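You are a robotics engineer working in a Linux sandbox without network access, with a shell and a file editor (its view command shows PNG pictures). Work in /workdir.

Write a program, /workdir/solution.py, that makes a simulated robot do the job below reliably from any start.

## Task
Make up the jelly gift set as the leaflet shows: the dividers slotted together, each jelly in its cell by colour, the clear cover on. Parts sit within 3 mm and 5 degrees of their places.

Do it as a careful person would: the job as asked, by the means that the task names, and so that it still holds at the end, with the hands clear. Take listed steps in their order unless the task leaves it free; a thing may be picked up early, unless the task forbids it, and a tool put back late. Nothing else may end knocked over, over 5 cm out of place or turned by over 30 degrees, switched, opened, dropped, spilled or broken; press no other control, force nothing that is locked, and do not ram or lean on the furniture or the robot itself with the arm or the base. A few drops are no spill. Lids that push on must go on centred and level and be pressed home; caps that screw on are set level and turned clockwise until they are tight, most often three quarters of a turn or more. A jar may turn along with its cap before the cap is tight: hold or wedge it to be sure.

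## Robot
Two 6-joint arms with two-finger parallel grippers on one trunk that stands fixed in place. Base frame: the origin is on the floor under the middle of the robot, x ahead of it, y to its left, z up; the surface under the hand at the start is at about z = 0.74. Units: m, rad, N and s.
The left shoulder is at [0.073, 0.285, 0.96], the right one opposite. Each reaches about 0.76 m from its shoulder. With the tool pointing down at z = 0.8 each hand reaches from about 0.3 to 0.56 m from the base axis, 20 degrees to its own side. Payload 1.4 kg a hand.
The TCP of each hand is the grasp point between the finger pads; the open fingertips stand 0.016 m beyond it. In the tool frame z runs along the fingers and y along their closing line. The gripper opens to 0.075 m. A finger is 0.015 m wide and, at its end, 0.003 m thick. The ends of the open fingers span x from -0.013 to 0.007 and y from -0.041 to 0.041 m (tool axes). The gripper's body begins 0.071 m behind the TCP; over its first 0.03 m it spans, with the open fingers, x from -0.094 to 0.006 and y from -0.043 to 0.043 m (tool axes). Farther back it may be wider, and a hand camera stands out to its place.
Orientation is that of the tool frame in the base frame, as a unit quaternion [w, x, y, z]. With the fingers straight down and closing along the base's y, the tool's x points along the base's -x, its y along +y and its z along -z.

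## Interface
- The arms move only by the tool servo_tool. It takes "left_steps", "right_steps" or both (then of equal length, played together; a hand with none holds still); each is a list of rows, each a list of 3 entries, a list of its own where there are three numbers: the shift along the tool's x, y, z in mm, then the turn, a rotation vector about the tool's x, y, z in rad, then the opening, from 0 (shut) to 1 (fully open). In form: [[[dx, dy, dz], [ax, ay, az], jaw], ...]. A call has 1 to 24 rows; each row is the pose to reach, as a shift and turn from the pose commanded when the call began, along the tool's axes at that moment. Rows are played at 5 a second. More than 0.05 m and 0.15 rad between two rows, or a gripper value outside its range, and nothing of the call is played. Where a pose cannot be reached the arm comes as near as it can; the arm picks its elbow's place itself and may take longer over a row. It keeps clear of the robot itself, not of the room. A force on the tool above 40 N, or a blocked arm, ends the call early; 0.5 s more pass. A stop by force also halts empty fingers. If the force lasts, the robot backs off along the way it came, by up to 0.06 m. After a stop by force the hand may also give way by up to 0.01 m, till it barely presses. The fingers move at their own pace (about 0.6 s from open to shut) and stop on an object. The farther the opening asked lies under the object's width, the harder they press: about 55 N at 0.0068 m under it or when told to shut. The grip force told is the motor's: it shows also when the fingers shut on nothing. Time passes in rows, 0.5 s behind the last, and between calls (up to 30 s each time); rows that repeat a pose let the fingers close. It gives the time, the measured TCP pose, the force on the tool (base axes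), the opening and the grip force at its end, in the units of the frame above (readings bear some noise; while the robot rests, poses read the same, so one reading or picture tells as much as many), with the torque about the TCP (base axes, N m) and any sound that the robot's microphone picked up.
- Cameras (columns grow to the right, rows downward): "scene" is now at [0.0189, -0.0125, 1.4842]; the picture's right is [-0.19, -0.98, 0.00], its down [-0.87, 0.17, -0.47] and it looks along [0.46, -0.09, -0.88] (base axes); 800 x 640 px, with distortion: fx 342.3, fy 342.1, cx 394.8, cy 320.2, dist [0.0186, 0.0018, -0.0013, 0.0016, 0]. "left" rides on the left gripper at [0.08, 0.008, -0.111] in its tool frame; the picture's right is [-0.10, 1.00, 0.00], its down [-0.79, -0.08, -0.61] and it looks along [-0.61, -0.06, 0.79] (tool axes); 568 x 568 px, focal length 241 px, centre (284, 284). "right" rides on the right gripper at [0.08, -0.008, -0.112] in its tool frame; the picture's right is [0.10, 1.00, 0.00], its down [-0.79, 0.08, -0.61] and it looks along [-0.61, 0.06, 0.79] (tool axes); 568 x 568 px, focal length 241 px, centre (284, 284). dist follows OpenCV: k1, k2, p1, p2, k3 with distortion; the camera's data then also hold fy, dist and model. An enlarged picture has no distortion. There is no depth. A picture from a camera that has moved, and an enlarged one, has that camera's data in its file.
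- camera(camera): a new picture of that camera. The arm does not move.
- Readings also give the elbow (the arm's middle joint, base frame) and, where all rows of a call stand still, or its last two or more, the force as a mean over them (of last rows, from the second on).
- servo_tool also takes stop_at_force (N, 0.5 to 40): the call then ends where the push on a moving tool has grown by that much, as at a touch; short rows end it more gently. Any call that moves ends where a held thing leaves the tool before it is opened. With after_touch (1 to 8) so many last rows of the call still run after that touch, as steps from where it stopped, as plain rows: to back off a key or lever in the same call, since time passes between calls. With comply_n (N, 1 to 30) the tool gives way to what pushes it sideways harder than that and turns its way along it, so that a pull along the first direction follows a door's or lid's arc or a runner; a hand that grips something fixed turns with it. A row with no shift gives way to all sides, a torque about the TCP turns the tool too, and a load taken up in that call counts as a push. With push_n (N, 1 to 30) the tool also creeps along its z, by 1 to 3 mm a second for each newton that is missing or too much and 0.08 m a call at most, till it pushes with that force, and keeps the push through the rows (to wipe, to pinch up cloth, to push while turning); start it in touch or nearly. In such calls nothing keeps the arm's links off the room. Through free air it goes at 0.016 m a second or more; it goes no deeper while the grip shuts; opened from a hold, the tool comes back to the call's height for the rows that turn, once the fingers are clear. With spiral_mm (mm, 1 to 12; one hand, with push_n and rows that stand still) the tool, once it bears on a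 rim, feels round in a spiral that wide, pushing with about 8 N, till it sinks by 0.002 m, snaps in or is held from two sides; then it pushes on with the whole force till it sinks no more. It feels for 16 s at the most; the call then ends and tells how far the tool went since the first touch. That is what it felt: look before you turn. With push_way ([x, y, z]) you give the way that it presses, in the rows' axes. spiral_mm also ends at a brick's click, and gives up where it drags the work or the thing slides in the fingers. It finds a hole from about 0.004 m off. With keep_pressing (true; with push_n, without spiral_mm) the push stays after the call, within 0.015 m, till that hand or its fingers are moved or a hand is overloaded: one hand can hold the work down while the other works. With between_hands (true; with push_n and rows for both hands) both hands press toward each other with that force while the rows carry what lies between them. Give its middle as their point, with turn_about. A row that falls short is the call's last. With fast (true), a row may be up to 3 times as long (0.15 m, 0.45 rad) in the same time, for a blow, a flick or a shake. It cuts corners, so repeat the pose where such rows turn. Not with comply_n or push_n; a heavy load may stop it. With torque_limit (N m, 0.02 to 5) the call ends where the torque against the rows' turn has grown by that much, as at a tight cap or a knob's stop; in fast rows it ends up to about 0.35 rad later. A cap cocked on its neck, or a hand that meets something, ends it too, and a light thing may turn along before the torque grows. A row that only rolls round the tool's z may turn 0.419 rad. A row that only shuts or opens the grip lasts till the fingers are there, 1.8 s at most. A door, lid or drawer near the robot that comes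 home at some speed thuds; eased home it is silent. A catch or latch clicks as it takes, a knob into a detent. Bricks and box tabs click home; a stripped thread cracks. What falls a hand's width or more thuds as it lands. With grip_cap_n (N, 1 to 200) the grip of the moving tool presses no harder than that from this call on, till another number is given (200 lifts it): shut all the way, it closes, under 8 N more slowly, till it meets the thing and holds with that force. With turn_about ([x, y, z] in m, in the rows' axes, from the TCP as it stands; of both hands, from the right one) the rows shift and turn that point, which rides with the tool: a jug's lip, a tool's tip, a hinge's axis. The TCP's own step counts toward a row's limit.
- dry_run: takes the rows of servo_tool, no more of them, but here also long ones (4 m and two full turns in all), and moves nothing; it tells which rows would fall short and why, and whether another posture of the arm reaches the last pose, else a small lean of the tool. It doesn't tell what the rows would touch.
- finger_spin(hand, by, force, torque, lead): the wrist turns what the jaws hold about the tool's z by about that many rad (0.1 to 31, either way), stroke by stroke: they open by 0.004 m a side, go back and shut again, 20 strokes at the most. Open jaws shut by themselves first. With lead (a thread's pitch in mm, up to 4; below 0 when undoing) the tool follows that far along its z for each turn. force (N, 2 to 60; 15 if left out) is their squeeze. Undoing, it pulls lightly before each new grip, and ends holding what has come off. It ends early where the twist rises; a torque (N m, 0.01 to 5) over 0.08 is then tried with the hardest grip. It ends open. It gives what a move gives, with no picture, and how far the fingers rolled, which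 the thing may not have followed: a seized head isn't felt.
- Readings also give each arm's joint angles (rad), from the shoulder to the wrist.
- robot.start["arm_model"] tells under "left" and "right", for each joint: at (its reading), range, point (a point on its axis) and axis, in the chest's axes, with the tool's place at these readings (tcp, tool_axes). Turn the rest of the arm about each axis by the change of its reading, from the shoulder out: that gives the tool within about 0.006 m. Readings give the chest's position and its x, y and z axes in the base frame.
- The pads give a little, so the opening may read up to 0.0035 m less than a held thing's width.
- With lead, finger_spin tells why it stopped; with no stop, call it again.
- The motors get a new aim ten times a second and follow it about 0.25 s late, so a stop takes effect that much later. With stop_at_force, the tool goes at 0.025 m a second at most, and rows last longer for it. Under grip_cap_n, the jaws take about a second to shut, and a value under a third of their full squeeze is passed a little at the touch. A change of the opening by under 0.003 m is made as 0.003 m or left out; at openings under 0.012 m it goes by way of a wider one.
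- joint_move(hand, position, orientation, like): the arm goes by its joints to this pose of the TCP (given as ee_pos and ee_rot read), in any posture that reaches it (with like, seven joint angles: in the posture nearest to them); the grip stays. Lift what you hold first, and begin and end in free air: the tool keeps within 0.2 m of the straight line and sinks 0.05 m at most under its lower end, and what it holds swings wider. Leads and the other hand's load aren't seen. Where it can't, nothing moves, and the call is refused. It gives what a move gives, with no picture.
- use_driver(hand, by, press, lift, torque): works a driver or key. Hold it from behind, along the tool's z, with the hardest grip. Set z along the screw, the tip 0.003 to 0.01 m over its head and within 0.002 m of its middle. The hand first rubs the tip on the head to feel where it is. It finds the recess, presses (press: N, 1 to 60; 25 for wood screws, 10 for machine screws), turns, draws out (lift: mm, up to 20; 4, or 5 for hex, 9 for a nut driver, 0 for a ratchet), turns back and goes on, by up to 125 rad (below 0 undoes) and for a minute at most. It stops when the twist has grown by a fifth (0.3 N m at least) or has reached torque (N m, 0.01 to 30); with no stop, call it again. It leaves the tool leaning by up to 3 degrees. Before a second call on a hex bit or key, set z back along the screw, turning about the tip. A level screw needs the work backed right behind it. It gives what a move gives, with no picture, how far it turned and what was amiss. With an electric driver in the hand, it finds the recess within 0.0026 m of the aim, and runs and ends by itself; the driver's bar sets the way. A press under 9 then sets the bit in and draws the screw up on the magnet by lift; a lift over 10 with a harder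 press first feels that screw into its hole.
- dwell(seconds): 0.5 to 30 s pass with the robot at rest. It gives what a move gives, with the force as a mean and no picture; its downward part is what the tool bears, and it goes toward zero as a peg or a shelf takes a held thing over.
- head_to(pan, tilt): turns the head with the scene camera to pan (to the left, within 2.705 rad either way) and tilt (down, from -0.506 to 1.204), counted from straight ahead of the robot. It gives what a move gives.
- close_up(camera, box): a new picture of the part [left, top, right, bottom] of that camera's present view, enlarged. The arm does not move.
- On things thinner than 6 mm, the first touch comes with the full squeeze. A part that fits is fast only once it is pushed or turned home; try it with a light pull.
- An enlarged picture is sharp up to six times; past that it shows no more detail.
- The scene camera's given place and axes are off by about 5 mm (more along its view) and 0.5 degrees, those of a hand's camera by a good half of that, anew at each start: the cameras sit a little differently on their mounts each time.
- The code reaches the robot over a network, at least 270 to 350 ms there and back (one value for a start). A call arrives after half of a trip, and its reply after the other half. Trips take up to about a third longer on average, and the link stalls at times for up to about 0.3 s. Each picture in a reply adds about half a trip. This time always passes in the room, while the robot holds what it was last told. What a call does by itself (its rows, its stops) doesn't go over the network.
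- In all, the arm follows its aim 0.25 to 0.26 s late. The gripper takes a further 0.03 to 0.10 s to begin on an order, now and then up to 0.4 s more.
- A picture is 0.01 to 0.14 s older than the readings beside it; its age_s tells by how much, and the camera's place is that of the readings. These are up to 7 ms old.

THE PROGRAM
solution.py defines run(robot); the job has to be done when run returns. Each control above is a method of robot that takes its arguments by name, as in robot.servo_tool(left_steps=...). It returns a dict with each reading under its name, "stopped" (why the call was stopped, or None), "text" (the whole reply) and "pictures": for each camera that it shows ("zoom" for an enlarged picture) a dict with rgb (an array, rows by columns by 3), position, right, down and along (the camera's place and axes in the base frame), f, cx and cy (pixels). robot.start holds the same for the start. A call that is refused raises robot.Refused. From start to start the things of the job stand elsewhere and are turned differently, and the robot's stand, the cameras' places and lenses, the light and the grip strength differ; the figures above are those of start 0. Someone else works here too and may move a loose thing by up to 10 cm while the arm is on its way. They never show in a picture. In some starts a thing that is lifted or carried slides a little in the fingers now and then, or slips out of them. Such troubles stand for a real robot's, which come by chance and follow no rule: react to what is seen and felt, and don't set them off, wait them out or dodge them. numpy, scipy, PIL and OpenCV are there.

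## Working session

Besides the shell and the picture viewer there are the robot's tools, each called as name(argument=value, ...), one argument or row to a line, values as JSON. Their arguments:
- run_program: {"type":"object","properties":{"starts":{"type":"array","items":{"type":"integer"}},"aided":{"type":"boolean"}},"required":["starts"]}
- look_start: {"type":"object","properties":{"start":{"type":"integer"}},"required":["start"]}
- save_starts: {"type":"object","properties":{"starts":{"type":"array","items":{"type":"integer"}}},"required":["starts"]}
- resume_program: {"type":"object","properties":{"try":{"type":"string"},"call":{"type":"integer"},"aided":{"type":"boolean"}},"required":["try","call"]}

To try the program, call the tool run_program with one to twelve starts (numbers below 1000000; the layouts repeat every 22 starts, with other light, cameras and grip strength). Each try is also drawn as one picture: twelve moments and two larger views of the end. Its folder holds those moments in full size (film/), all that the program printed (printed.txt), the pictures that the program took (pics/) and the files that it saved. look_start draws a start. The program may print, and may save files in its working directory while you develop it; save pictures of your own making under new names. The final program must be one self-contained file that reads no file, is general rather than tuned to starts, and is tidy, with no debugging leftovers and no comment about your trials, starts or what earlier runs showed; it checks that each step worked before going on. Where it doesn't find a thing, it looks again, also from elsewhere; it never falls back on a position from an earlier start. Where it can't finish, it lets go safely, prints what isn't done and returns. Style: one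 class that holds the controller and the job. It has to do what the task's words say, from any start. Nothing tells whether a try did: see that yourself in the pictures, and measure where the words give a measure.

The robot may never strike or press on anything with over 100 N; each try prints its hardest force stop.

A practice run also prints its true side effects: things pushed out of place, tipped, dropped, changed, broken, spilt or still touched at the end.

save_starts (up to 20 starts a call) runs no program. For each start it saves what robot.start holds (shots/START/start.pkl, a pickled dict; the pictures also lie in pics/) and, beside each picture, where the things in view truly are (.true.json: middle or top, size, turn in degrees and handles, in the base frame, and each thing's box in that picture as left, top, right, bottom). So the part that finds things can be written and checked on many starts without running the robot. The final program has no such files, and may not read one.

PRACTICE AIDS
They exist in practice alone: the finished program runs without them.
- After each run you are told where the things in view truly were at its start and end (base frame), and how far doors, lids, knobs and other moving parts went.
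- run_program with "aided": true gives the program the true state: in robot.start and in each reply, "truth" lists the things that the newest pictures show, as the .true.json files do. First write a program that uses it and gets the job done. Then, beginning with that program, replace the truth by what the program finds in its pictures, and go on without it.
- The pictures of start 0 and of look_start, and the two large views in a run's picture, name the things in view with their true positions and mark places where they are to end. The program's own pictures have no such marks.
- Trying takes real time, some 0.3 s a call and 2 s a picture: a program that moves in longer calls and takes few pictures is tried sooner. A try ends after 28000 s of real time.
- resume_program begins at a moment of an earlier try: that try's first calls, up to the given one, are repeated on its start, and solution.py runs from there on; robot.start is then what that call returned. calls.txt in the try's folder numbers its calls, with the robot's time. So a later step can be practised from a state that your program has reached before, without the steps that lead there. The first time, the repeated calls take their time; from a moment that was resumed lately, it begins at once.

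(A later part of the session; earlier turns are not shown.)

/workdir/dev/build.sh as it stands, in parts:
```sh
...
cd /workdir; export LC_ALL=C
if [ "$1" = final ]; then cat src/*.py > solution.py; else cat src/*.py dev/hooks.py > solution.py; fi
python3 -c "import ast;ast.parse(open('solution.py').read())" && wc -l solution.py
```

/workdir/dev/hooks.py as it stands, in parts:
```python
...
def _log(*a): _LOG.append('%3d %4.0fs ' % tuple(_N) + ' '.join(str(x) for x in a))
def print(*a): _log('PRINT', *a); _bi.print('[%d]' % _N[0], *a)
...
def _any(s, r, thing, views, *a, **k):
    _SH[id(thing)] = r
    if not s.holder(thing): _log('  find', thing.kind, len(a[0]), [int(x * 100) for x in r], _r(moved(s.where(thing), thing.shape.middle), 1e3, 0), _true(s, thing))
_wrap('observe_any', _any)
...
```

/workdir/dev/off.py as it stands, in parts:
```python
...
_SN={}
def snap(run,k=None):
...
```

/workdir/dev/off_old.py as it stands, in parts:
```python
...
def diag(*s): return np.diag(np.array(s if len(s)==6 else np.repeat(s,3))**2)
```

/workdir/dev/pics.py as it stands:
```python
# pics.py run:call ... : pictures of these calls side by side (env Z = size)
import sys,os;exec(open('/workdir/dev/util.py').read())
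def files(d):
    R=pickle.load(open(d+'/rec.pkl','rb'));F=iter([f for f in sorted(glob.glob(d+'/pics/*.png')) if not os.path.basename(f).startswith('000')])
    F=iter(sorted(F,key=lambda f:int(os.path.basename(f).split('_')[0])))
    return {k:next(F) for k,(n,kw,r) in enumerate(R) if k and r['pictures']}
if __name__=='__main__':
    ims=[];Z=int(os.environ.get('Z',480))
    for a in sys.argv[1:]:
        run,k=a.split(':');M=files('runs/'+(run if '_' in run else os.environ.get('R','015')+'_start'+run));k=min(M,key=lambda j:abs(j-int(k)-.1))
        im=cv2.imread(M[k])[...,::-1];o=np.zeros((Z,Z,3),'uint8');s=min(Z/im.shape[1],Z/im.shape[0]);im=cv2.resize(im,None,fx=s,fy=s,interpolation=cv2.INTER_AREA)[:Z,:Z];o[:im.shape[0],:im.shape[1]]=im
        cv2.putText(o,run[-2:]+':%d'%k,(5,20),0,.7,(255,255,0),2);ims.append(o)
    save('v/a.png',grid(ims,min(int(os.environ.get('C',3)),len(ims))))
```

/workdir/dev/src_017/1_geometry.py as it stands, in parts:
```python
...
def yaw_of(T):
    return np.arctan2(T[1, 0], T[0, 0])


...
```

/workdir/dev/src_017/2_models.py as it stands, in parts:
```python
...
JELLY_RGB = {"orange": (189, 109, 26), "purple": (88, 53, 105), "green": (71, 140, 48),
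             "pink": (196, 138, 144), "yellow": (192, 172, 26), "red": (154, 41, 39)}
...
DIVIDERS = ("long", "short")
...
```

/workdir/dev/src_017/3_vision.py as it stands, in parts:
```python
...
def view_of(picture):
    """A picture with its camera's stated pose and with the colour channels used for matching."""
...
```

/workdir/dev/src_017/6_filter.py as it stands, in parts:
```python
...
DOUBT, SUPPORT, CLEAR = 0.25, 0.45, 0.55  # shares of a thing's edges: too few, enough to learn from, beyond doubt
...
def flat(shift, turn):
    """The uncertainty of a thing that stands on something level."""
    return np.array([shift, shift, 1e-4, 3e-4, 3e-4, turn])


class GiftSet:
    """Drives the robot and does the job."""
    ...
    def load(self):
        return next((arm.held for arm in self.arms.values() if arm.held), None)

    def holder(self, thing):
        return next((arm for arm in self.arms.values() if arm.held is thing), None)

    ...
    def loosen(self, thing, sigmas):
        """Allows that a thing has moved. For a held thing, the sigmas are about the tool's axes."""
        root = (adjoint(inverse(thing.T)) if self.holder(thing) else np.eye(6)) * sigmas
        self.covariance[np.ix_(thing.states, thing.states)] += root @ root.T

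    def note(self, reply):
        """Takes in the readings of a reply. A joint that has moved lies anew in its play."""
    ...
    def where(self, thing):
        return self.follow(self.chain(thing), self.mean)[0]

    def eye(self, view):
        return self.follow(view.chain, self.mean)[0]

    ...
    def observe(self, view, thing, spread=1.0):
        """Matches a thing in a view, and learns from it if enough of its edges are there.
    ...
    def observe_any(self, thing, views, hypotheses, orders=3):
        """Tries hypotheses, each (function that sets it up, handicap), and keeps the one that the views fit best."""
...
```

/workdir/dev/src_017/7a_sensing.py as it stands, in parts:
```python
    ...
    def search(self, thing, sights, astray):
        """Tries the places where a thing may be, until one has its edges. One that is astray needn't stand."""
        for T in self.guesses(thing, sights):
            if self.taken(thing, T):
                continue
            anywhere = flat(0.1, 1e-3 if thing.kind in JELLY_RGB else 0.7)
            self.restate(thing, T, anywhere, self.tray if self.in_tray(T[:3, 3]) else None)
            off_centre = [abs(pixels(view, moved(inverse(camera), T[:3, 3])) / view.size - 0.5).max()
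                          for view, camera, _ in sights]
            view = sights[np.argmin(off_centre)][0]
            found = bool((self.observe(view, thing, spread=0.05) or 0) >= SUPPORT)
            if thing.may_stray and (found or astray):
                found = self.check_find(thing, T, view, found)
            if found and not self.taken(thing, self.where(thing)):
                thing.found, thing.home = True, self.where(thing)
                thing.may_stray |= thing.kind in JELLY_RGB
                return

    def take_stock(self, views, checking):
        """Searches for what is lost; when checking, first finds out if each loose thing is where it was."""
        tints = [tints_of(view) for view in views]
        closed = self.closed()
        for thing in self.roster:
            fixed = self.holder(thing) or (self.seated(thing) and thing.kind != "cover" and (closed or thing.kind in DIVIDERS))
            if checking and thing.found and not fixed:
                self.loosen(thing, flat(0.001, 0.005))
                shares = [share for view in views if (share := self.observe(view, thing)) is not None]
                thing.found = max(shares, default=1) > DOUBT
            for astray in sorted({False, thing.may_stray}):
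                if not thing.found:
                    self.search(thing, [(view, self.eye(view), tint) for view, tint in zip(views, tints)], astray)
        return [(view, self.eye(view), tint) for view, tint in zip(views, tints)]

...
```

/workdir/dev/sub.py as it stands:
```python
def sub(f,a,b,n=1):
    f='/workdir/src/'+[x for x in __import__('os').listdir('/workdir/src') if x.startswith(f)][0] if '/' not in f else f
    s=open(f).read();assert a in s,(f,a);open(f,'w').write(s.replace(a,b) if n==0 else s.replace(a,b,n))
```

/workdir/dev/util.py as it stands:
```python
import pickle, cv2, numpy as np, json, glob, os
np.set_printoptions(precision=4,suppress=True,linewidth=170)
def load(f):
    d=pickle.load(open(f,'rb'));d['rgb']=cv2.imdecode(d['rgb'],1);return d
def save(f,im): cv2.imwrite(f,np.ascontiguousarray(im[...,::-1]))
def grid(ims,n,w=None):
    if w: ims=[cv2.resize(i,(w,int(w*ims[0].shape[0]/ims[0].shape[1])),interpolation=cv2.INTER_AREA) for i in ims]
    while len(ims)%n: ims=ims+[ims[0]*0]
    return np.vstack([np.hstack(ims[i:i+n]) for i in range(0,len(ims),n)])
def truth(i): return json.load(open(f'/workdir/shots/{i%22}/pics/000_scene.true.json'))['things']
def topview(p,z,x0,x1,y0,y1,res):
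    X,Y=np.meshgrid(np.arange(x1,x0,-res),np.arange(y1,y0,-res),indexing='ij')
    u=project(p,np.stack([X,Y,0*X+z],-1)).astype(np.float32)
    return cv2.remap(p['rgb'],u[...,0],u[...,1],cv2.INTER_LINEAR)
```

View /workdir/v/a.png

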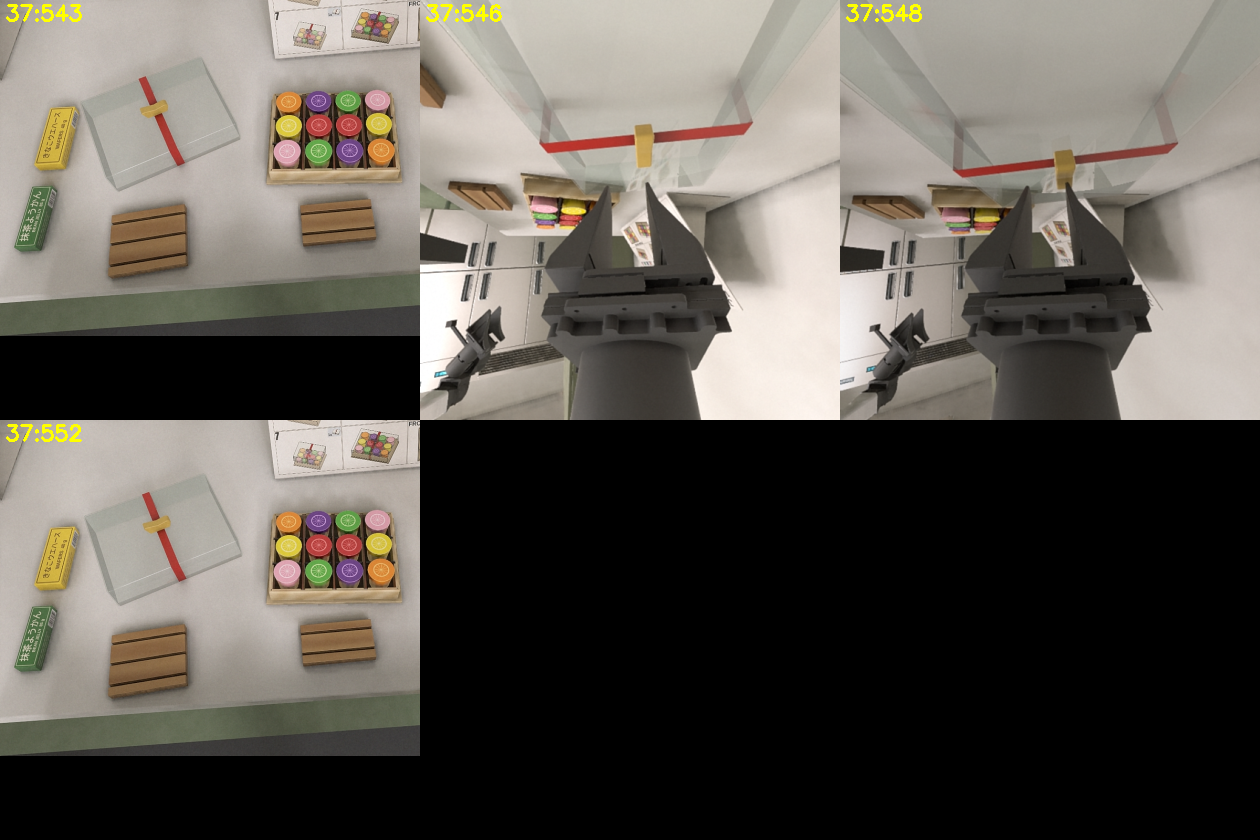

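```bash
cd /workdir && while pgrep -f dev/replay.py >/dev/null; do sleep 5; done; cat > dev/t2.py <<'EOF'
exec(open('/workdir/dev/off.py').read())
run=sys.argv[1];last=None
for k in snap(run):
    D,vs,_,tr=pickle.loads(_SN[run][k]);job=GiftSet.__new__(GiftSet);job.__dict__=D
    t=[t for t in job.roster if t.kind==sys.argv[2]][0];T=job.where(t);p=np.r_[T[:2,3]*1e3,np.degrees(yaw_of(T))]
    if last is None or abs(p-last).max()>1 or (t.support or 0)>.3 and k<40: print(k,''.join(v.arm.hand[0] if v.arm else 's' for v in vs),p.round(1),t.support and round(t.support,2),(np.sqrt(np.diag(job.covariance)[t.states[:2]])*1e3).round(1));last=p
EOF
python3 dev/t2.py 017_start37 cover
```

```text
8 l [540.2 271.5 -65.3] 0.16 [4.9 4.4]
11 l [543.5 269.6 -65.3] 0.44 [4.3 3.9]
14 l [544.7 268.8 -65.3] None [4.2 3.2]
17 l [544.3 267.4 -65.3] 0.07 [3.9 2.9]
22 r [541.6 262.2 -65.9] 0.1 [3.4 2.4]
25 r [538.8 255.9 -66.5] 0.48 [3.1 2.1]
28 r [538.8 256.1 -66.7] 0.5 [3.1 2. ]
31 r [538.2 255.2 -66.8] 0.36 [3. 2.]
37 r [538.2 254.  -66.8] 0.58 [2.9 1.9]
39 r [538.3 254.3 -66.8] 0.69 [2.9 1.9]
46 slr [540.5 255.8 -67. ] 0.48 [2.6 1.6]
61 r [540.3 256.9 -66.9] None [2.5 1.6]
142 srl [539.2 257.9 -67. ] 0.38 [2.2 1.4]
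264 slr [538.2 258.3 -66.9] 0.43 [2.1 1.4]
302 r [537.4 259.3 -66.8] None [2.  1.3]
558 l [561.1 261.6 -68. ] 0.83 [2.1 1.4]
567 srl [493.8 -48.9 -94.7] 0.87 [0.1 0.2]
575 srl [494.2 -47.3 -94.2] 0.83 [0.1 0.2]
579 srl [496.3 -48.9 -94.3] 0.83 [0.1 0.2]
```

```bash
cd /workdir && cat > dev/s3.py <<'EOF'
# initial survey of recorded runs: per kind the share, and the gain from a wider second match
exec(open('/workdir/dev/off.py').read())
exec(open('/workdir/dev/pics.py').read().split("if __name__")[0])
if os.environ.get('PRE'): exec(os.environ['PRE'])
def first(d):
    R=pickle.load(open(d+'/rec.pkl','rb'));F=files(d);st=R[0][2]
    for c,p in st['pictures'].items(): p['rgb']=cv2.imread(f'{d}/pics/000_{c}.png')[...,::-1]
    job=GiftSet(Record(start=st,Refused=KeyError));ks=sorted(F)[:2];job.note(R[ks[0]-1][2]);vs=[]
    for k in ks:
        p=R[k][2]['pictures']['zoom'];p['rgb']=cv2.imread(F[k])[...,::-1];v=view_of(p);v.arm=None;v.chain=[(v.stated,job.scene_states,np.eye(6))];vs.append(v)
    return job,vs,st.get('truth')
if __name__=='__main__':
  S={}
  for d in sys.argv[1:]:
    job,vs,tr=first(d);job.take_stock(vs,True);o=[]
    for t in job.roster:
        if not t.found: o.append('MISSING '+t.kind);continue
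        m,c=job.mean.copy(),job.covariance.copy();T=job.where(t);a=job.observe_any(t,vs,[(lambda:None,0)],1);job.mean,job.covariance=m.copy(),c.copy()
        b=job.observe_any(t,vs,[(lambda:job.loosen(t,flat(.012,1e-3 if t.kind in JELLY_RGB else .05)),0)],1);e=np.linalg.norm(job.where(t)[:2,3]-T[:2,3])*1e3;job.mean,job.covariance=m,c
        S.setdefault('jelly' if t.kind in JELLY_RGB else t.kind,[]).append(max(a))
        if e>3 or max(a)<.55: o.append('%s %.2f>%.2f %.0fmm'%(t.kind,max(a),max(b or [0]),e))
    if o: print(d[5:],*o,sep=' | ')
  print({k:np.percentile(v,[0,10,50]).round(2).tolist() for k,v in S.items()})
EOF
(python3 dev/s3.py runs/015_* > /tmp/o1 2>&1 &); time python3 dev/s3.py runs/017_*; sleep 8; cat /tmp/o1
```

```text
017_start30 | short 0.89>0.87 36mm
017_start37 | cover 0.59>0.90 15mm | short 0.94>0.87 36mm
017_start38 | short 0.97>0.91 36mm
017_start39 | short 0.92>0.94 36mm
017_start42 | short 0.77>0.85 36mm
017_start43 | short 0.98>0.90 36mm
{'tray': [0.7, 0.72, 0.77], 'cover': [0.59, 0.86, 0.91], 'short rack': [0.78, 0.79, 0.82], 'long rack': [0.76, 0.79, 0.82], 'short': [0.77, 0.88, 0.93], 'long': [0.84, 0.86, 0.94], 'jelly': [0.82, 0.88, 0.91]}
015_start23 | short 0.97>0.93 36mm
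015_start30 | short 0.90>0.90 36mm
015_start33 | short 0.88>0.93 36mm
015_start34 | short 0.96>0.98 36mm
{'tray': [0.67, 0.71, 0.76], 'cover': [0.86, 0.88, 0.9], 'short rack': [0.73, 0.74, 0.89], 'long rack': [0.81, 0.81, 0.85], 'short': [0.85, 0.88, 0.94], 'long': [0.87, 0.92, 0.95], 'jelly': [0.83, 0.88, 0.91]}
real	2m19.443s
user	2m12.219s
sys	0m4.708s
```

```bash
cd /workdir && python3 - <<'EOF'
exec(open('dev/sub.py').read())
sub('7a','''    def take_stock(''','''    def rematch(self, thing, views):
        """Matches a thing where it was and farther off; not so the dividers, which stand close and look alike."""
        hypotheses = [(partial(self.loosen, thing, flat(0.001, 0.005)), 0)]
        if thing.kind not in DIVIDERS:
            hypotheses.append((partial(self.loosen, thing, flat(0.012, 1e-3 if thing.kind in JELLY_RGB else 0.05)), 0.15))
        thing.found = bool(max(self.observe_any(thing, views, hypotheses, orders=1), default=1) > DOUBT)

    def take_stock(''')
sub('7a','''                self.loosen(thing, flat(0.001, 0.005))
                shares = [share for view in views if (share := self.observe(view, thing)) is not None]
                thing.found = max(shares, default=1) > DOUBT
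''','''                self.rematch(thing, views)
''')
sub('7a','''            if thing.may_stray and (found or astray):''','''            if found:
                self.rematch(thing, [view])
            if thing.may_stray and (found or astray):''')
sub('7a','''        thing.found = bool(max(self.observe_any(thing, views, hypotheses, orders=1), default=1) > DOUBT)
''','''        return bool(max(self.observe_any(thing, views, hypotheses, orders=1), default=1) > DOUBT)
''')
sub('7a','''                self.rematch(thing, views)
''','''                thing.found = self.rematch(thing, views)
''')
sub('dev/hooks.py' .replace('dev/','/workdir/dev/'),"if not s.holder(thing): _log('  find'","if not s.holder(thing) and (len(views) > 2 or len(a[0]) > 2): _log('  find'")
EOF
for r in "38 314 324" "38 420 430" "40 493 503"; do set -- $r; dev/L 017_start$1 $2 $3 | uniq | grep -v WAY; echo; done
```

```text
314 servo r 3 (0.2 -0.2 0.0) F(-2 -1 2) w43.7 
317 see slr tr83/41/75 pu*78/75
317 miss (2.1 3.2) h5.1 ih (-2.6 0.2 -2.2)(0.1 9.6 -0.2) et (-270.3 181.5 11.4) tilt 0.5/0
318 servo r 3 (-0.2 -0.4 0.0) F(-2 -1 2) w43.7 
321 see slr tr84/39/74 pu*79/79
321 miss (2.2 3.2) h5.1 ih (-2.6 0.2 -2.2)(0.1 9.6 -0.2) et (-270.3 181.6 11.4) tilt 0.6/0
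322 servo r 1 (0.0 0.0 -0.0) F(-2 -1 2) w50.5 
323 servo r 8 (-36.4 -0.0 -25.2) F(-0 0 -2) w50.5 
324 see r tr90 or'44 pu'68
324 FIT pu 1.30(-3.1 2.4 0.4)0.2 et (-272.2 182.3 6.7) tilt 0.3/0

420 servo r 3 (1.5 -0.8 0.9) F(-3 -1 -1) w43.7 
423 see slr tr80/43/83 pu*91
423 miss (5.2 5.9) h-2.0 ih (2.2 0.0 1.0)(0.0 6.4 -0.2) et (-267.7 178.0 4.1) tilt 6.4/0
424 servo r 3 (-0.5 -0.3 -0.1) F(3 1 -1) w43.7 
427 see slr tr83/39/55 pu*91
427 miss (2.5 1.0) h-0.8 ih (2.2 0.0 1.0)(-0.0 6.5 -0.2) et (-270.8 181.8 5.4) tilt 0.1/0
428 servo r 1 (0.0 0.0 -0.0) F(4 1 -2) w50.5 
429 servo r 8 (-34.8 0.1 -22.5) F(-1 -1 -1) w50.5 
430 see r tr89 or'43 pu'75
430 FIT pu 1.01(-2.4 1.8 0.3)0.2 et (-271.6 181.8 6.7) tilt 0.2/0

493 servo r 3 (1.3 0.0 0.6) F(0 0 3) w43.5 
496 see slr tr67/52/72 gr*92/73 ye'21
496 miss (3.4 2.9) h2.5 ih (-1.1 0.3 0.6)(0.1 4.3 -0.2) et (0.1 -1.3 1.7) tilt 0.8/5
497 servo r 4 (3.8 0.0 2.2) F(-1 0 4) w43.5 
500 see slr tr66/50/68 gr*90/74
500 miss (6.9 3.3) h2.4 ih (-1.1 0.3 0.6)(0.1 4.3 -0.2) et (-0.8 -0.9 1.6) tilt 1.7/6
501 servo r 1 (0.0 0.0 0.0) F(0 1 1) w51.6 
502 servo r 8 (-40.0 -1.7 -21.1) F(-1 0 -1) w51.6 
503 see r tr71 or'19 pu'31 gr'34 gr'82 ye'36 re'43 re'20
503 FIT gr 1.54(-3.5 3.0 0.5)0.1 et (0.2 -2.0 0.5) tilt 0.1/0
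```

```bash
cd /workdir && dev/L 017_start38 292 314 | uniq; echo; dev/L 017_start38 405 420 | uniq; echo; dev/L 017_start40 478 493 | uniq; rm -f v/a.png; R=017 Z=400 python3 dev/pics.py 38:315 38:316 38:317 38:421 38:422 38:423
```

```text
292 see r tr59 pu33
294 see sl tr66/72 pu87
294 miss (1.7 1.8)
295 servo r 1 (0.0 0.0 0.0) F(1 0 0) w43.7 
296 see r tr61 or'38 pu*26
297 servo r 7 (-43.6 0.4 -44.6) F(1 1 -1) w43.7 
298 servo r 17 (-168.0 138.4 158.8) F(-1 -1 -2) w43.7 
301 see slr tr90/61/91 pu*74/67
302 servo r 16 (38.2 0.7 41.6) F(-0 0 1) w43.7 
305 see slr tr84/44/56 pu*76/85
305 miss (1.2 3.3) h4.9 ih (-2.5 0.1 -2.2)(0.1 9.9 -0.2) et (-269.7 180.1 11.1) tilt 1.2/0
306 servo r 7 (2.4 -0.9 0.4) F(-1 1 2) w43.7 
309 see slr tr82/41/75 pu*79/73
309 miss (1.7 3.3) h5.3 ih (-2.6 0.1 -2.2)(0.1 9.7 -0.2) et (-269.9 181.2 11.5) tilt 0.6/0
310 servo r 7 (1.9 0.4 0.4) F(-0 -0 2) w43.7 
313 see slr tr84/43/74 pu*82/79
313 miss (1.3 3.1) h5.2 ih (-2.6 0.2 -2.2)(0.1 9.6 -0.2) et (-269.9 180.9 11.4) tilt 0.4/0
314 servo r 3 (0.2 -0.2 0.0) F(-2 -1 2) w43.7 

405 servo r 6 (2.8 0.3 2.0) F(-3 -1 2) w55.9 
406 see r tr75 pu'24
408 see sl tr81/42 pu'58
408 miss (0.7 0.5)
409 servo r 1 (0.0 -0.0 0.0) F(-7 -3 1) w43.7 
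410 see r tr77 pu*17
411 servo r 6 (-45.0 -0.3 -36.7) F(-0 0 -1) w43.7 
412 servo r 6 (3.8 1.8 -5.4) F(3 2 -2) w43.7 
415 see slr tr88/63/92 pu*100/46
416 servo r 15 (40.9 2.6 36.0) F(0 -0 -1) w43.7 
419 see slr tr80/42/84 pu*84/19
419 miss (0.9 2.8) h2.8 ih (0.7 0.0 -0.4)(0.0 0.2 -0.2) et (-269.8 180.2 9.1) tilt 0.2/0
420 servo r 3 (1.5 -0.8 0.9) F(-3 -1 -1) w43.7 

478 servo r 1 (0.0 0.0 -0.0) F(-1 1 2) w43.5 
479 see r gr*31
480 servo r 7 (-51.7 -2.3 -37.2) F(-0 0 -2) w43.5 
481 servo r 12 (91.9 304.4 -148.6) F(2 2 -1) w43.5 
484 see slr tr64/54/66 gr*93/45
485 servo r 15 (44.1 0.5 31.0) F(-0 0 1) w43.5 
488 see slr tr64/49/71 gr*88/69
488 miss (4.8 4.5) h2.5 ih (-1.1 0.2 0.5)(0.2 4.3 -0.3) et (0.2 -1.3 1.5) tilt 4.5/0
489 servo r 7 (1.7 -0.3 0.4) F(-0 -0 2) w43.5 
492 see slr tr68/51/72 gr*76/92 ye'31
492 miss (1.2 2.3) h2.2 ih (-1.1 0.2 0.5)(0.2 4.3 -0.2) et (-0.7 -1.0 1.3) tilt 0.2/4
493 servo r 3 (1.3 0.0 0.6) F(0 0 3) w43.5 
```

View /workdir/v/a.png

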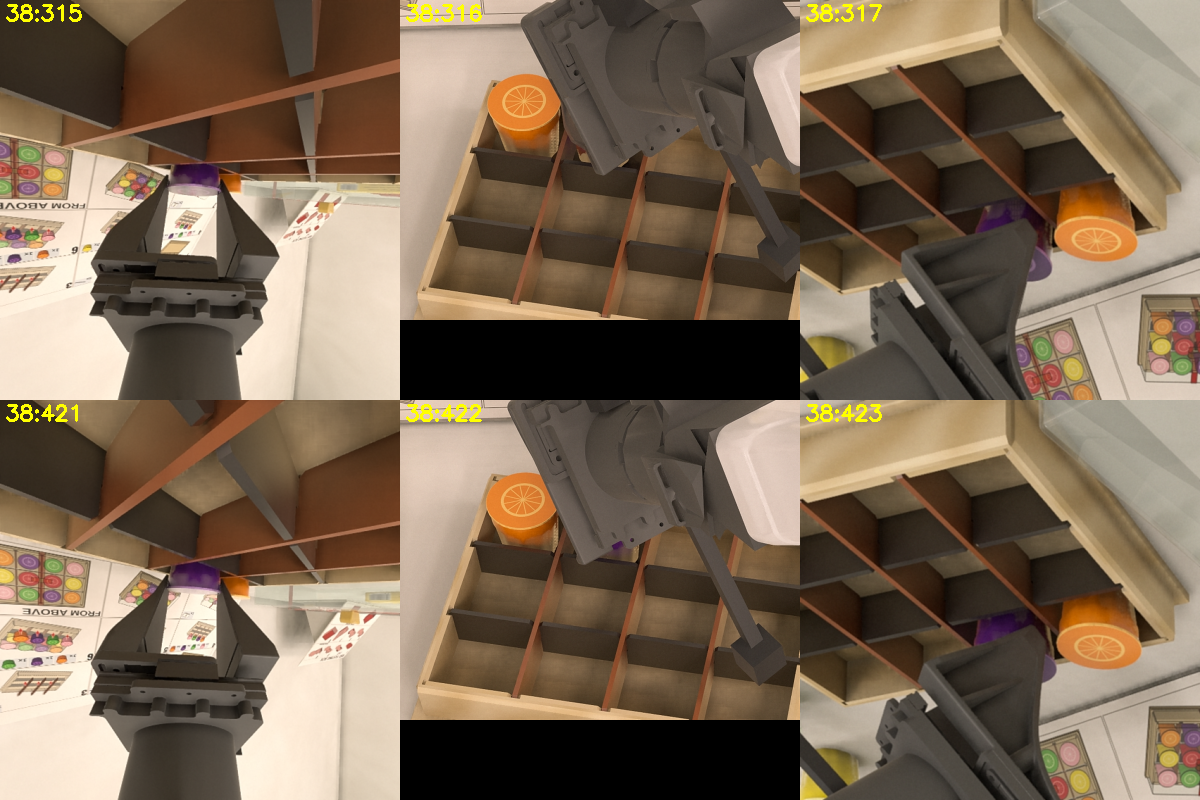

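```bash
cd /workdir && ls src dev && wc -l src/*.py && cat src/1_geometry.py src/2_models.py
```

```text
dev:
L
a1.py
a2.py
a3.py
a4.py
a5.py
a6.py
b1.py
base.py
build.sh
c1.py
c2.py
check.py
covers.pkl
d1.py
d2.py
d3.py
e1.py
e2.py
e3.py
e4.py
e5.py
e6.py
extra.py
f1.py
f2.py
fake.py
g1.py
g2.py
g3.py
hooks.py
k0.py
lib.py
m1.py
m2.py
m3.py
m4.py
m5.py
m6.py
m7.py
off.py
off_old.py
p1.py
pics.py
q1.py
q2.py
r1.py
r2.py
r3.py
r4.py
r5.py
r6.py
r7.py
r8.py
r9.py
replay.py
s1.py
s2.py
s3.py
src_014
src_016
src_017
sub.py
t1.py
t2.py
traycams.pkl
trayviews.pkl
util.py
v1.py
v2.py
v3.py
v4.py
v5.py
v6.py
w1.py
w2.py
worlds.pkl
x1.py

src:
1_geometry.py
2_models.py
3_vision.py
4_search.py
5_planning.py
6_filter.py
7a_sensing.py
7b_choosing.py
8_moving.py
9_job.py
  164 src/1_geometry.py
  125 src/2_models.py
  137 src/3_vision.py
   84 src/4_search.py
  104 src/5_planning.py
  203 src/6_filter.py
  131 src/7a_sensing.py
  150 src/7b_choosing.py
   93 src/8_moving.py
  190 src/9_job.py
 1381 total
"""Makes up the jelly gift set: five dividers, twelve jellies by colour, the clear cover.

Every part has a model of convex solids. Its edges are matched in the pictures, and one
Kalman filter keeps the parts' places together with the errors of the cameras and arms.
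Units are m and rad, except for the models, which are given in mm.
"""
from contextlib import suppress
from functools import cache, partial
from itertools import product
from types import SimpleNamespace as Record

import cv2
import numpy as np
from scipy import ndimage
from scipy.spatial import ConvexHull

TABLE = 0.74
SIDE = {"left": 1.0, "right": -1.0}


# ---------------------------------------------------------------- poses

def rotation(vector):
    return cv2.Rodrigues(np.asarray(vector, float))[0]


def rotation_vector(R):
    axis = np.array([R[2, 1] - R[1, 2], R[0, 2] - R[2, 0], R[1, 0] - R[0, 1]]) / 2
    sine = np.linalg.norm(axis)
    if sine < 1e-6 and np.trace(R) < 0:
        return cv2.Rodrigues(R)[0].ravel()
    return axis * np.arctan2(sine, (np.trace(R) - 1) / 2) / max(sine, 1e-15)


def pose(position=(0, 0, 0), R=np.eye(3)):
    T = np.eye(4)
    T[:3, :3], T[:3, 3] = R, position
    return T


def upright(x, y, z=0.0, yaw=0.0):
    return pose((x, y, z), rotation((0, 0, yaw)))


def inverse(T):
    return pose(-T[:3, :3].T @ T[:3, 3], T[:3, :3].T)


def nudge(step):
    """The pose for a shift and a rotation vector."""
    return pose(step[:3], rotation(step[3:]))


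def step_between(A, B):
    """The shift and rotation vector, in the axes of pose A, that lead to pose B."""
    D = inverse(A) @ B
    return np.r_[D[:3, 3], rotation_vector(D[:3, :3])]


def path_through(poses, pace):
    """Rows on straight lines from the first pose through the others, no more than pace apart."""
    rows = []
    for A, B in zip(poses, poses[1:]):
        step = step_between(A, B)
        count = int(max(np.linalg.norm(step[:3]) / pace, np.linalg.norm(step[3:]) / 0.13)) + 1
        rows += [A @ nudge(step * k / count) for k in range(1, count + 1)]
    return rows


def adjoint(T):
    """Carries a small step from the axes of pose T over to the axes that T is given in."""
    A = np.zeros((6, 6))
    A[:3, :3] = A[3:, 3:] = T[:3, :3]
    A[:3, 3:] = np.cross(T[:3, 3], T[:3, :3].T).T
    return A


def moved(T, points):
    return np.asarray(points) @ T[:3, :3].T + T[:3, 3]


def raised(T, height):
    return pose((0, 0, height)) @ T


def yaw_of(T):
    return np.arctan2(T[1, 0], T[0, 0])


def lean_of(T):
    return np.arccos(np.clip(T[2, 2], -1, 1))


def wrapped(angle, period=2 * np.pi):
    return (angle + period / 2) % period - period / 2


def unit(vectors):
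    return vectors / (np.linalg.norm(vectors, axis=-1, keepdims=True) + 1e-12)


def tool_pose(position, heading=0.0, tilt=0.0):
    """Fingers down, then tilted toward the heading; they close across the heading."""
    return pose(position, rotation((0, 0, heading)) @ rotation((0, np.pi - tilt, 0)))


# ---------------------------------------------------------------- the arms

JOINT_LOW = np.array([-2.58, -1.535, 0.42, -1.535, 0.035, -2.059])
JOINT_HIGH = np.array([3.01, 2.059, 3.054, 1.535, 3.106, 2.059])
UPPER_ARM, FOREARM, WRIST = 0.264, np.array([0.245, 0.0, 0.06]), 0.074
WRIST_IN_TOOL = np.array([-0.044, 0.0, -0.1663])
JOINT_AXES = (2, 1, 1, 1, 0, 2)


def shoulder(hand):
    return np.array([0.06, 0.3 * SIDE[hand], 0.96])


def link_poses(hand, q):
    """The poses of the six links and of the tool, from the shoulder out."""
    side, right = SIDE[hand], np.pi / 2
    links = [pose(shoulder(hand), rotation((0, 0, -side * q[0])))]
    for offset, turn in (((0.02, 0, 0), (0, q[1], 0)),
                         ((0, 0, UPPER_ARM), (0, q[2] - right, 0)),
                         (FOREARM, (0, q[3] - right, 0)),
                         ((0, 0, -WRIST), (side * (q[4] - right), 0, 0)),
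                         ((0, 0, 0), (0, 0, side * q[5])),
                         (WRIST_IN_TOOL, (0, np.pi, 0))):
        links.append(links[-1] @ pose(offset, rotation(turn)))
    return links


def joints_for(hand, T):
    """The joint angles for one tool pose or a stack of them; a stretched arm where out of reach."""
    side, R = SIDE[hand], T[..., :3, :3]
    x, y, z = np.moveaxis(T[..., :3, 3] + R @ WRIST_IN_TOOL - shoulder(hand), -1, 0)
    swing = np.arctan2(y, x)
    c, s = np.cos(swing)[..., None], np.sin(swing)[..., None]
    out, across = c * R[..., 0, :] + s * R[..., 1, :], c * R[..., 1, :] - s * R[..., 0, :]
    pitch = np.arctan2(out[..., 2], -R[..., 2, 2])
    reach, height = np.hypot(x, y) - 0.02 - WRIST * np.sin(pitch), z + WRIST * np.cos(pitch)
    forearm = np.linalg.norm(FOREARM)
    cosine = (reach ** 2 + height ** 2 - UPPER_ARM ** 2 - forearm ** 2) / (2 * UPPER_ARM * forearm)
    bend = np.arccos(np.clip(cosine, -1, 1))
    lift = np.arctan2(reach, height) - np.arctan2(forearm * np.sin(bend), UPPER_ARM + forearm * np.cos(bend))
    elbow = bend + np.arctan2(FOREARM[2], FOREARM[0])
    return np.stack([-side * swing, lift, elbow, np.pi - pitch - lift - elbow,
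                     np.pi / 2 + side * np.arcsin(np.clip(across[..., 2], -1, 1)),
                     side * np.arctan2(-across[..., 0], across[..., 1])], -1)


def joint_margin(q):
    """How far the joint nearest to its limit is from it; negative where out of reach."""
    return np.minimum(q - JOINT_LOW, JOINT_HIGH - q).min(-1)


def reachable(hand, T):
    """The tool pose itself, or one near it if it lies beyond the joints' limits."""
    q = joints_for(hand, T)
    q += max(JOINT_LOW[2] - q[2], 0) * np.array([0, -0.5, 1, -0.5, 0, 0])
    return link_poses(hand, np.clip(q, JOINT_LOW, JOINT_HIGH))[-1]


# ---------------------------------------------------------------- models

TABLE_RGB = np.array([160.0, 153.0, 140.0])
WOOD, RACK_BROWN, DARK_GREY, RED_BROWN = (182, 156, 112), (108, 82, 54), (58, 55, 50), (108, 68, 43)
GLASS, RIBBON, GOLD, UNKNOWN = (110, 128, 124), (152, 51, 43), (170, 138, 70), (np.nan,) * 3
JELLY_RGB = {"orange": (189, 109, 26), "purple": (88, 53, 105), "green": (71, 140, 48),
             "pink": (196, 138, 144), "yellow": (192, 172, 26), "red": (154, 41, 39)}
PATTERN = (("orange", "purple", "green", "pink"),
           ("yellow", "red", "red", "yellow"),
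           ("pink", "green", "purple", "orange"))
PITCH, FLOOR, RACK_FLOOR, DIVIDER_HEIGHT, JELLY_HEIGHT = 0.054, 0.006, 0.008, 0.028, 0.044
DIVIDERS = ("long", "short")


def box(xs, ys, zs):
    return list(product(xs, ys, zs))


def prism(outline, ys):
    return [(x, y, z) for x, z in outline for y in ys]


def cone(radii, zs, sides=24):
    angles = np.arange(sides) * 2 * np.pi / sides
    return [(r * np.cos(a) / np.cos(np.pi / sides), r * np.sin(a) / np.cos(np.pi / sides), z)
            for r, z in zip(radii, zs) for a in angles]


def model(solids, spacing=4.0, y_spacing=None):
    """Joins convex solids and spreads sample points over their edges.

    Each solid is (corners, colour), or (corners, colour, blur) if its outline is vague."""
    planes, colours, corners, samples = [], [], [], [np.zeros((0, 7))]
    for vertices, colour, *blur in solids:
        hull = ConvexHull(np.array(vertices, float))
        faces = hull.equations[np.unique(hull.equations.round(5), axis=0, return_index=True)[1]]
        planes.append(faces * [1, 1, 1, 1e-3])
        colours.append(colour)
        corners.append(hull.points * 1e-3)
        if colour is UNKNOWN:
            continue
        on_face = abs(hull.points @ faces[:, :3].T + faces[:, 3]) < 1e-4
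        for i, j in zip(*np.nonzero(np.triu(on_face.astype(int) @ on_face.T >= 2, 1))):
            edge = hull.points[j] - hull.points[i]
            count = int(np.linalg.norm(edge / (spacing, y_spacing or spacing, spacing)) + 0.6)
            samples += [np.r_[hull.points[i] + edge * (k + 0.5) / count, unit(edge), sum(blur)] for k in range(count)]
    sizes, samples = [len(p) for p in planes], np.vstack(samples)
    low, high = np.vstack(corners).min(0), np.vstack(corners).max(0)
    return Record(planes=np.vstack(planes), first=np.cumsum([0] + sizes[:-1]), corners=corners,
                  owner=np.repeat(np.arange(len(sizes)), sizes), colours=np.array(colours, float),
                  clear=np.array([colour is GLASS for colour in colours]),
                  points=samples[:, :3] * 1e-3, tangents=samples[:, 3:6], blurs=samples[:, 6] * 1e-3,
                  low=low, high=high, middle=(low + high) / 2, radius=np.linalg.norm(high - low) / 2)


def tray_model():
    solids = [box((-119.5, 119.5), (-92.5, 92.5), (0, 6))]
    section = ((109.5, 6), (109.5, 34), (111.6, 34), (113.6, 31), (113.6, 6))
    for quarter in range(4):
        inset, trim, grooves = (27, 0, (-54, 0, 54)) if quarter % 2 else (0, 27, (-27, 27))
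        wall = [[(x, end * (x - trim), z) for x, z in section for end in (-1, 1)]]
        for a, b in zip((None, *grooves), (*grooves, None)):
            wall.append([(x, y, z) for x in (106.5, 109.5) for gap, z in ((2, 6), (2, 32), (3.7, 34))
                         for y in (trim - 106.5 if a is None else a + gap, 106.5 - trim if b is None else b - gap)])
        solids += [moved(upright(0, 0, 0, quarter * np.pi / 2) @ pose((-inset, 0, 0)), piece) for piece in wall]
    return model([(piece, WOOD) for piece in solids], 6.0)


def divider_model(half, slots, slots_up, colour):
    outlines = [[(end * x, z) for end in (-1, 1) for x, z in ((half - 2, 0), (half, 2), (half, 14))]]
    for a, b in zip((-half, *np.add(slots, 2)), (*np.subtract(slots, 2), half)):
        outlines.append([(a, 14), (a, 26), (a + 2, 28), (b - 2, 28), (b, 26), (b, 14)])
    return model([(prism([(x, z if slots_up else 28 - z) for x, z in outline], (-1.5, 1.5)), colour)
                  for outline in outlines], y_spacing=1.0)


def jelly_model(rgb):
    """The translucent cup, the lid's pale rim, the lid and its printed ring."""
    pale = 0.5 * np.array(rgb) + 0.5 * np.array((205, 195, 178))
    return model([(cone((17, 21), (0, 42.8), 16), rgb, 1.3), (cone((22.5, 22.5), (42.8, 44)), pale),
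                  (cone((22.4, 22.4), (44, 44.02)), rgb), (cone((13.75, 13.75), (44.02, 44.04)), pale),
                  (cone((11.75, 11.75), (44.04, 44.06)), rgb)], 5.0)


def cover_model():
    bow = [prism(((0, 51.6), (end * 17.7, 51.6), (end * 23.2, 70.6), (0, 67.6)), (-6.7, 6.7)) for end in (-1, 1)]
    ribbon = [box((-7, 7), (-90.5, 90.5), (51.6, 51.9))]
    ribbon += [box((-7, 7), (90.2 * end, 90.5 * end), (0, 51.6)) for end in (-1, 1)]
    return model([(box((-117.3, 117.3), (-90.2, 90.2), (0, 51.6)), GLASS),
                  *((piece, RIBBON) for piece in ribbon), *((piece, GOLD) for piece in bow)], 5.0)


def fingertips_model():
    """The fully open fingers, of which the tips and the inner edges are matched."""
    tip = [(x, y, z) for xs, ys, z in (((6, -6.6), (0, 2.8), 16), ((6, -16.5), (0, 5.35), 2)) for x in xs for y in ys]
    blade = prism(((6, 2), (-16.5, 2), (-42.7, -35), (6, -35)), (0, 1))
    rest = box((-15, 8), (1, 8), (3,)) + box((-70, 8), (1, 30), (-60,))
    return model([((np.array(piece) + (0, 37.5, 0)) * (1, side, 1), colour) for side in (-1, 1)
                  for piece, colour in ((tip, DARK_GREY), (blade, DARK_GREY), (rest, UNKNOWN))], 1.5)


SHAPES = {"tray": tray_model(), "cover": cover_model(), "fingertips": fingertips_model(),
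          "long": divider_model(109, (-54, 0, 54), True, DARK_GREY),
          "short": divider_model(82, (-27, 27), False, RED_BROWN),
          "long rack": model([(box((-60, 60), (-34, 34), (0, 15)), RACK_BROWN)], 6.0),
          "short rack": model([(box((-60, 60), (-52, 52), (0, 15)), RACK_BROWN)], 6.0),
          **{colour: jelly_model(rgb) for colour, rgb in JELLY_RGB.items()}}
FINGER = np.array([(-6.6, 0, 16), (6, 0, 16), (-6.6, 3, 16), (6, 3, 16), (6, 7, -5), (-22, 3, -5),
                   (6, 0, -63), (6, 27, -63), (-80, 0, -63), (-80, 27, -63)])


@cache
def gripper_model(width):
    """The gripper as something that hides the view, a little larger than it is."""
    finger = np.vstack([FINGER + offset for offset in box((-2, 2), (-1.5, 2), (0, 2))]) + (0, 500 * width, 0)
    solids = (finger, finger * (1, -1, 1), box((-96, 12), (-52, 52), (-110, -58)), box((-80, -8), (-36, 36), (-200, -110)))
    return model([(solid, UNKNOWN) for solid in solids])


ARM_LINKS = {1: model([(box((-55, 55), (-55, 55), (-50, 310)), UNKNOWN)]),
             2: model([(box((-45, 285), (-50, 50), (-40, 110)), UNKNOWN)]),
             3: model([(box((-45, 45), (-50, 50), (-110, 40)), UNKNOWN)]),
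             6: model([(box((-10, 80), (-13, 13), (-132, -116)), UNKNOWN), (box((70, 106), (-22, 22), (-140, -104)), UNKNOWN)])}
```

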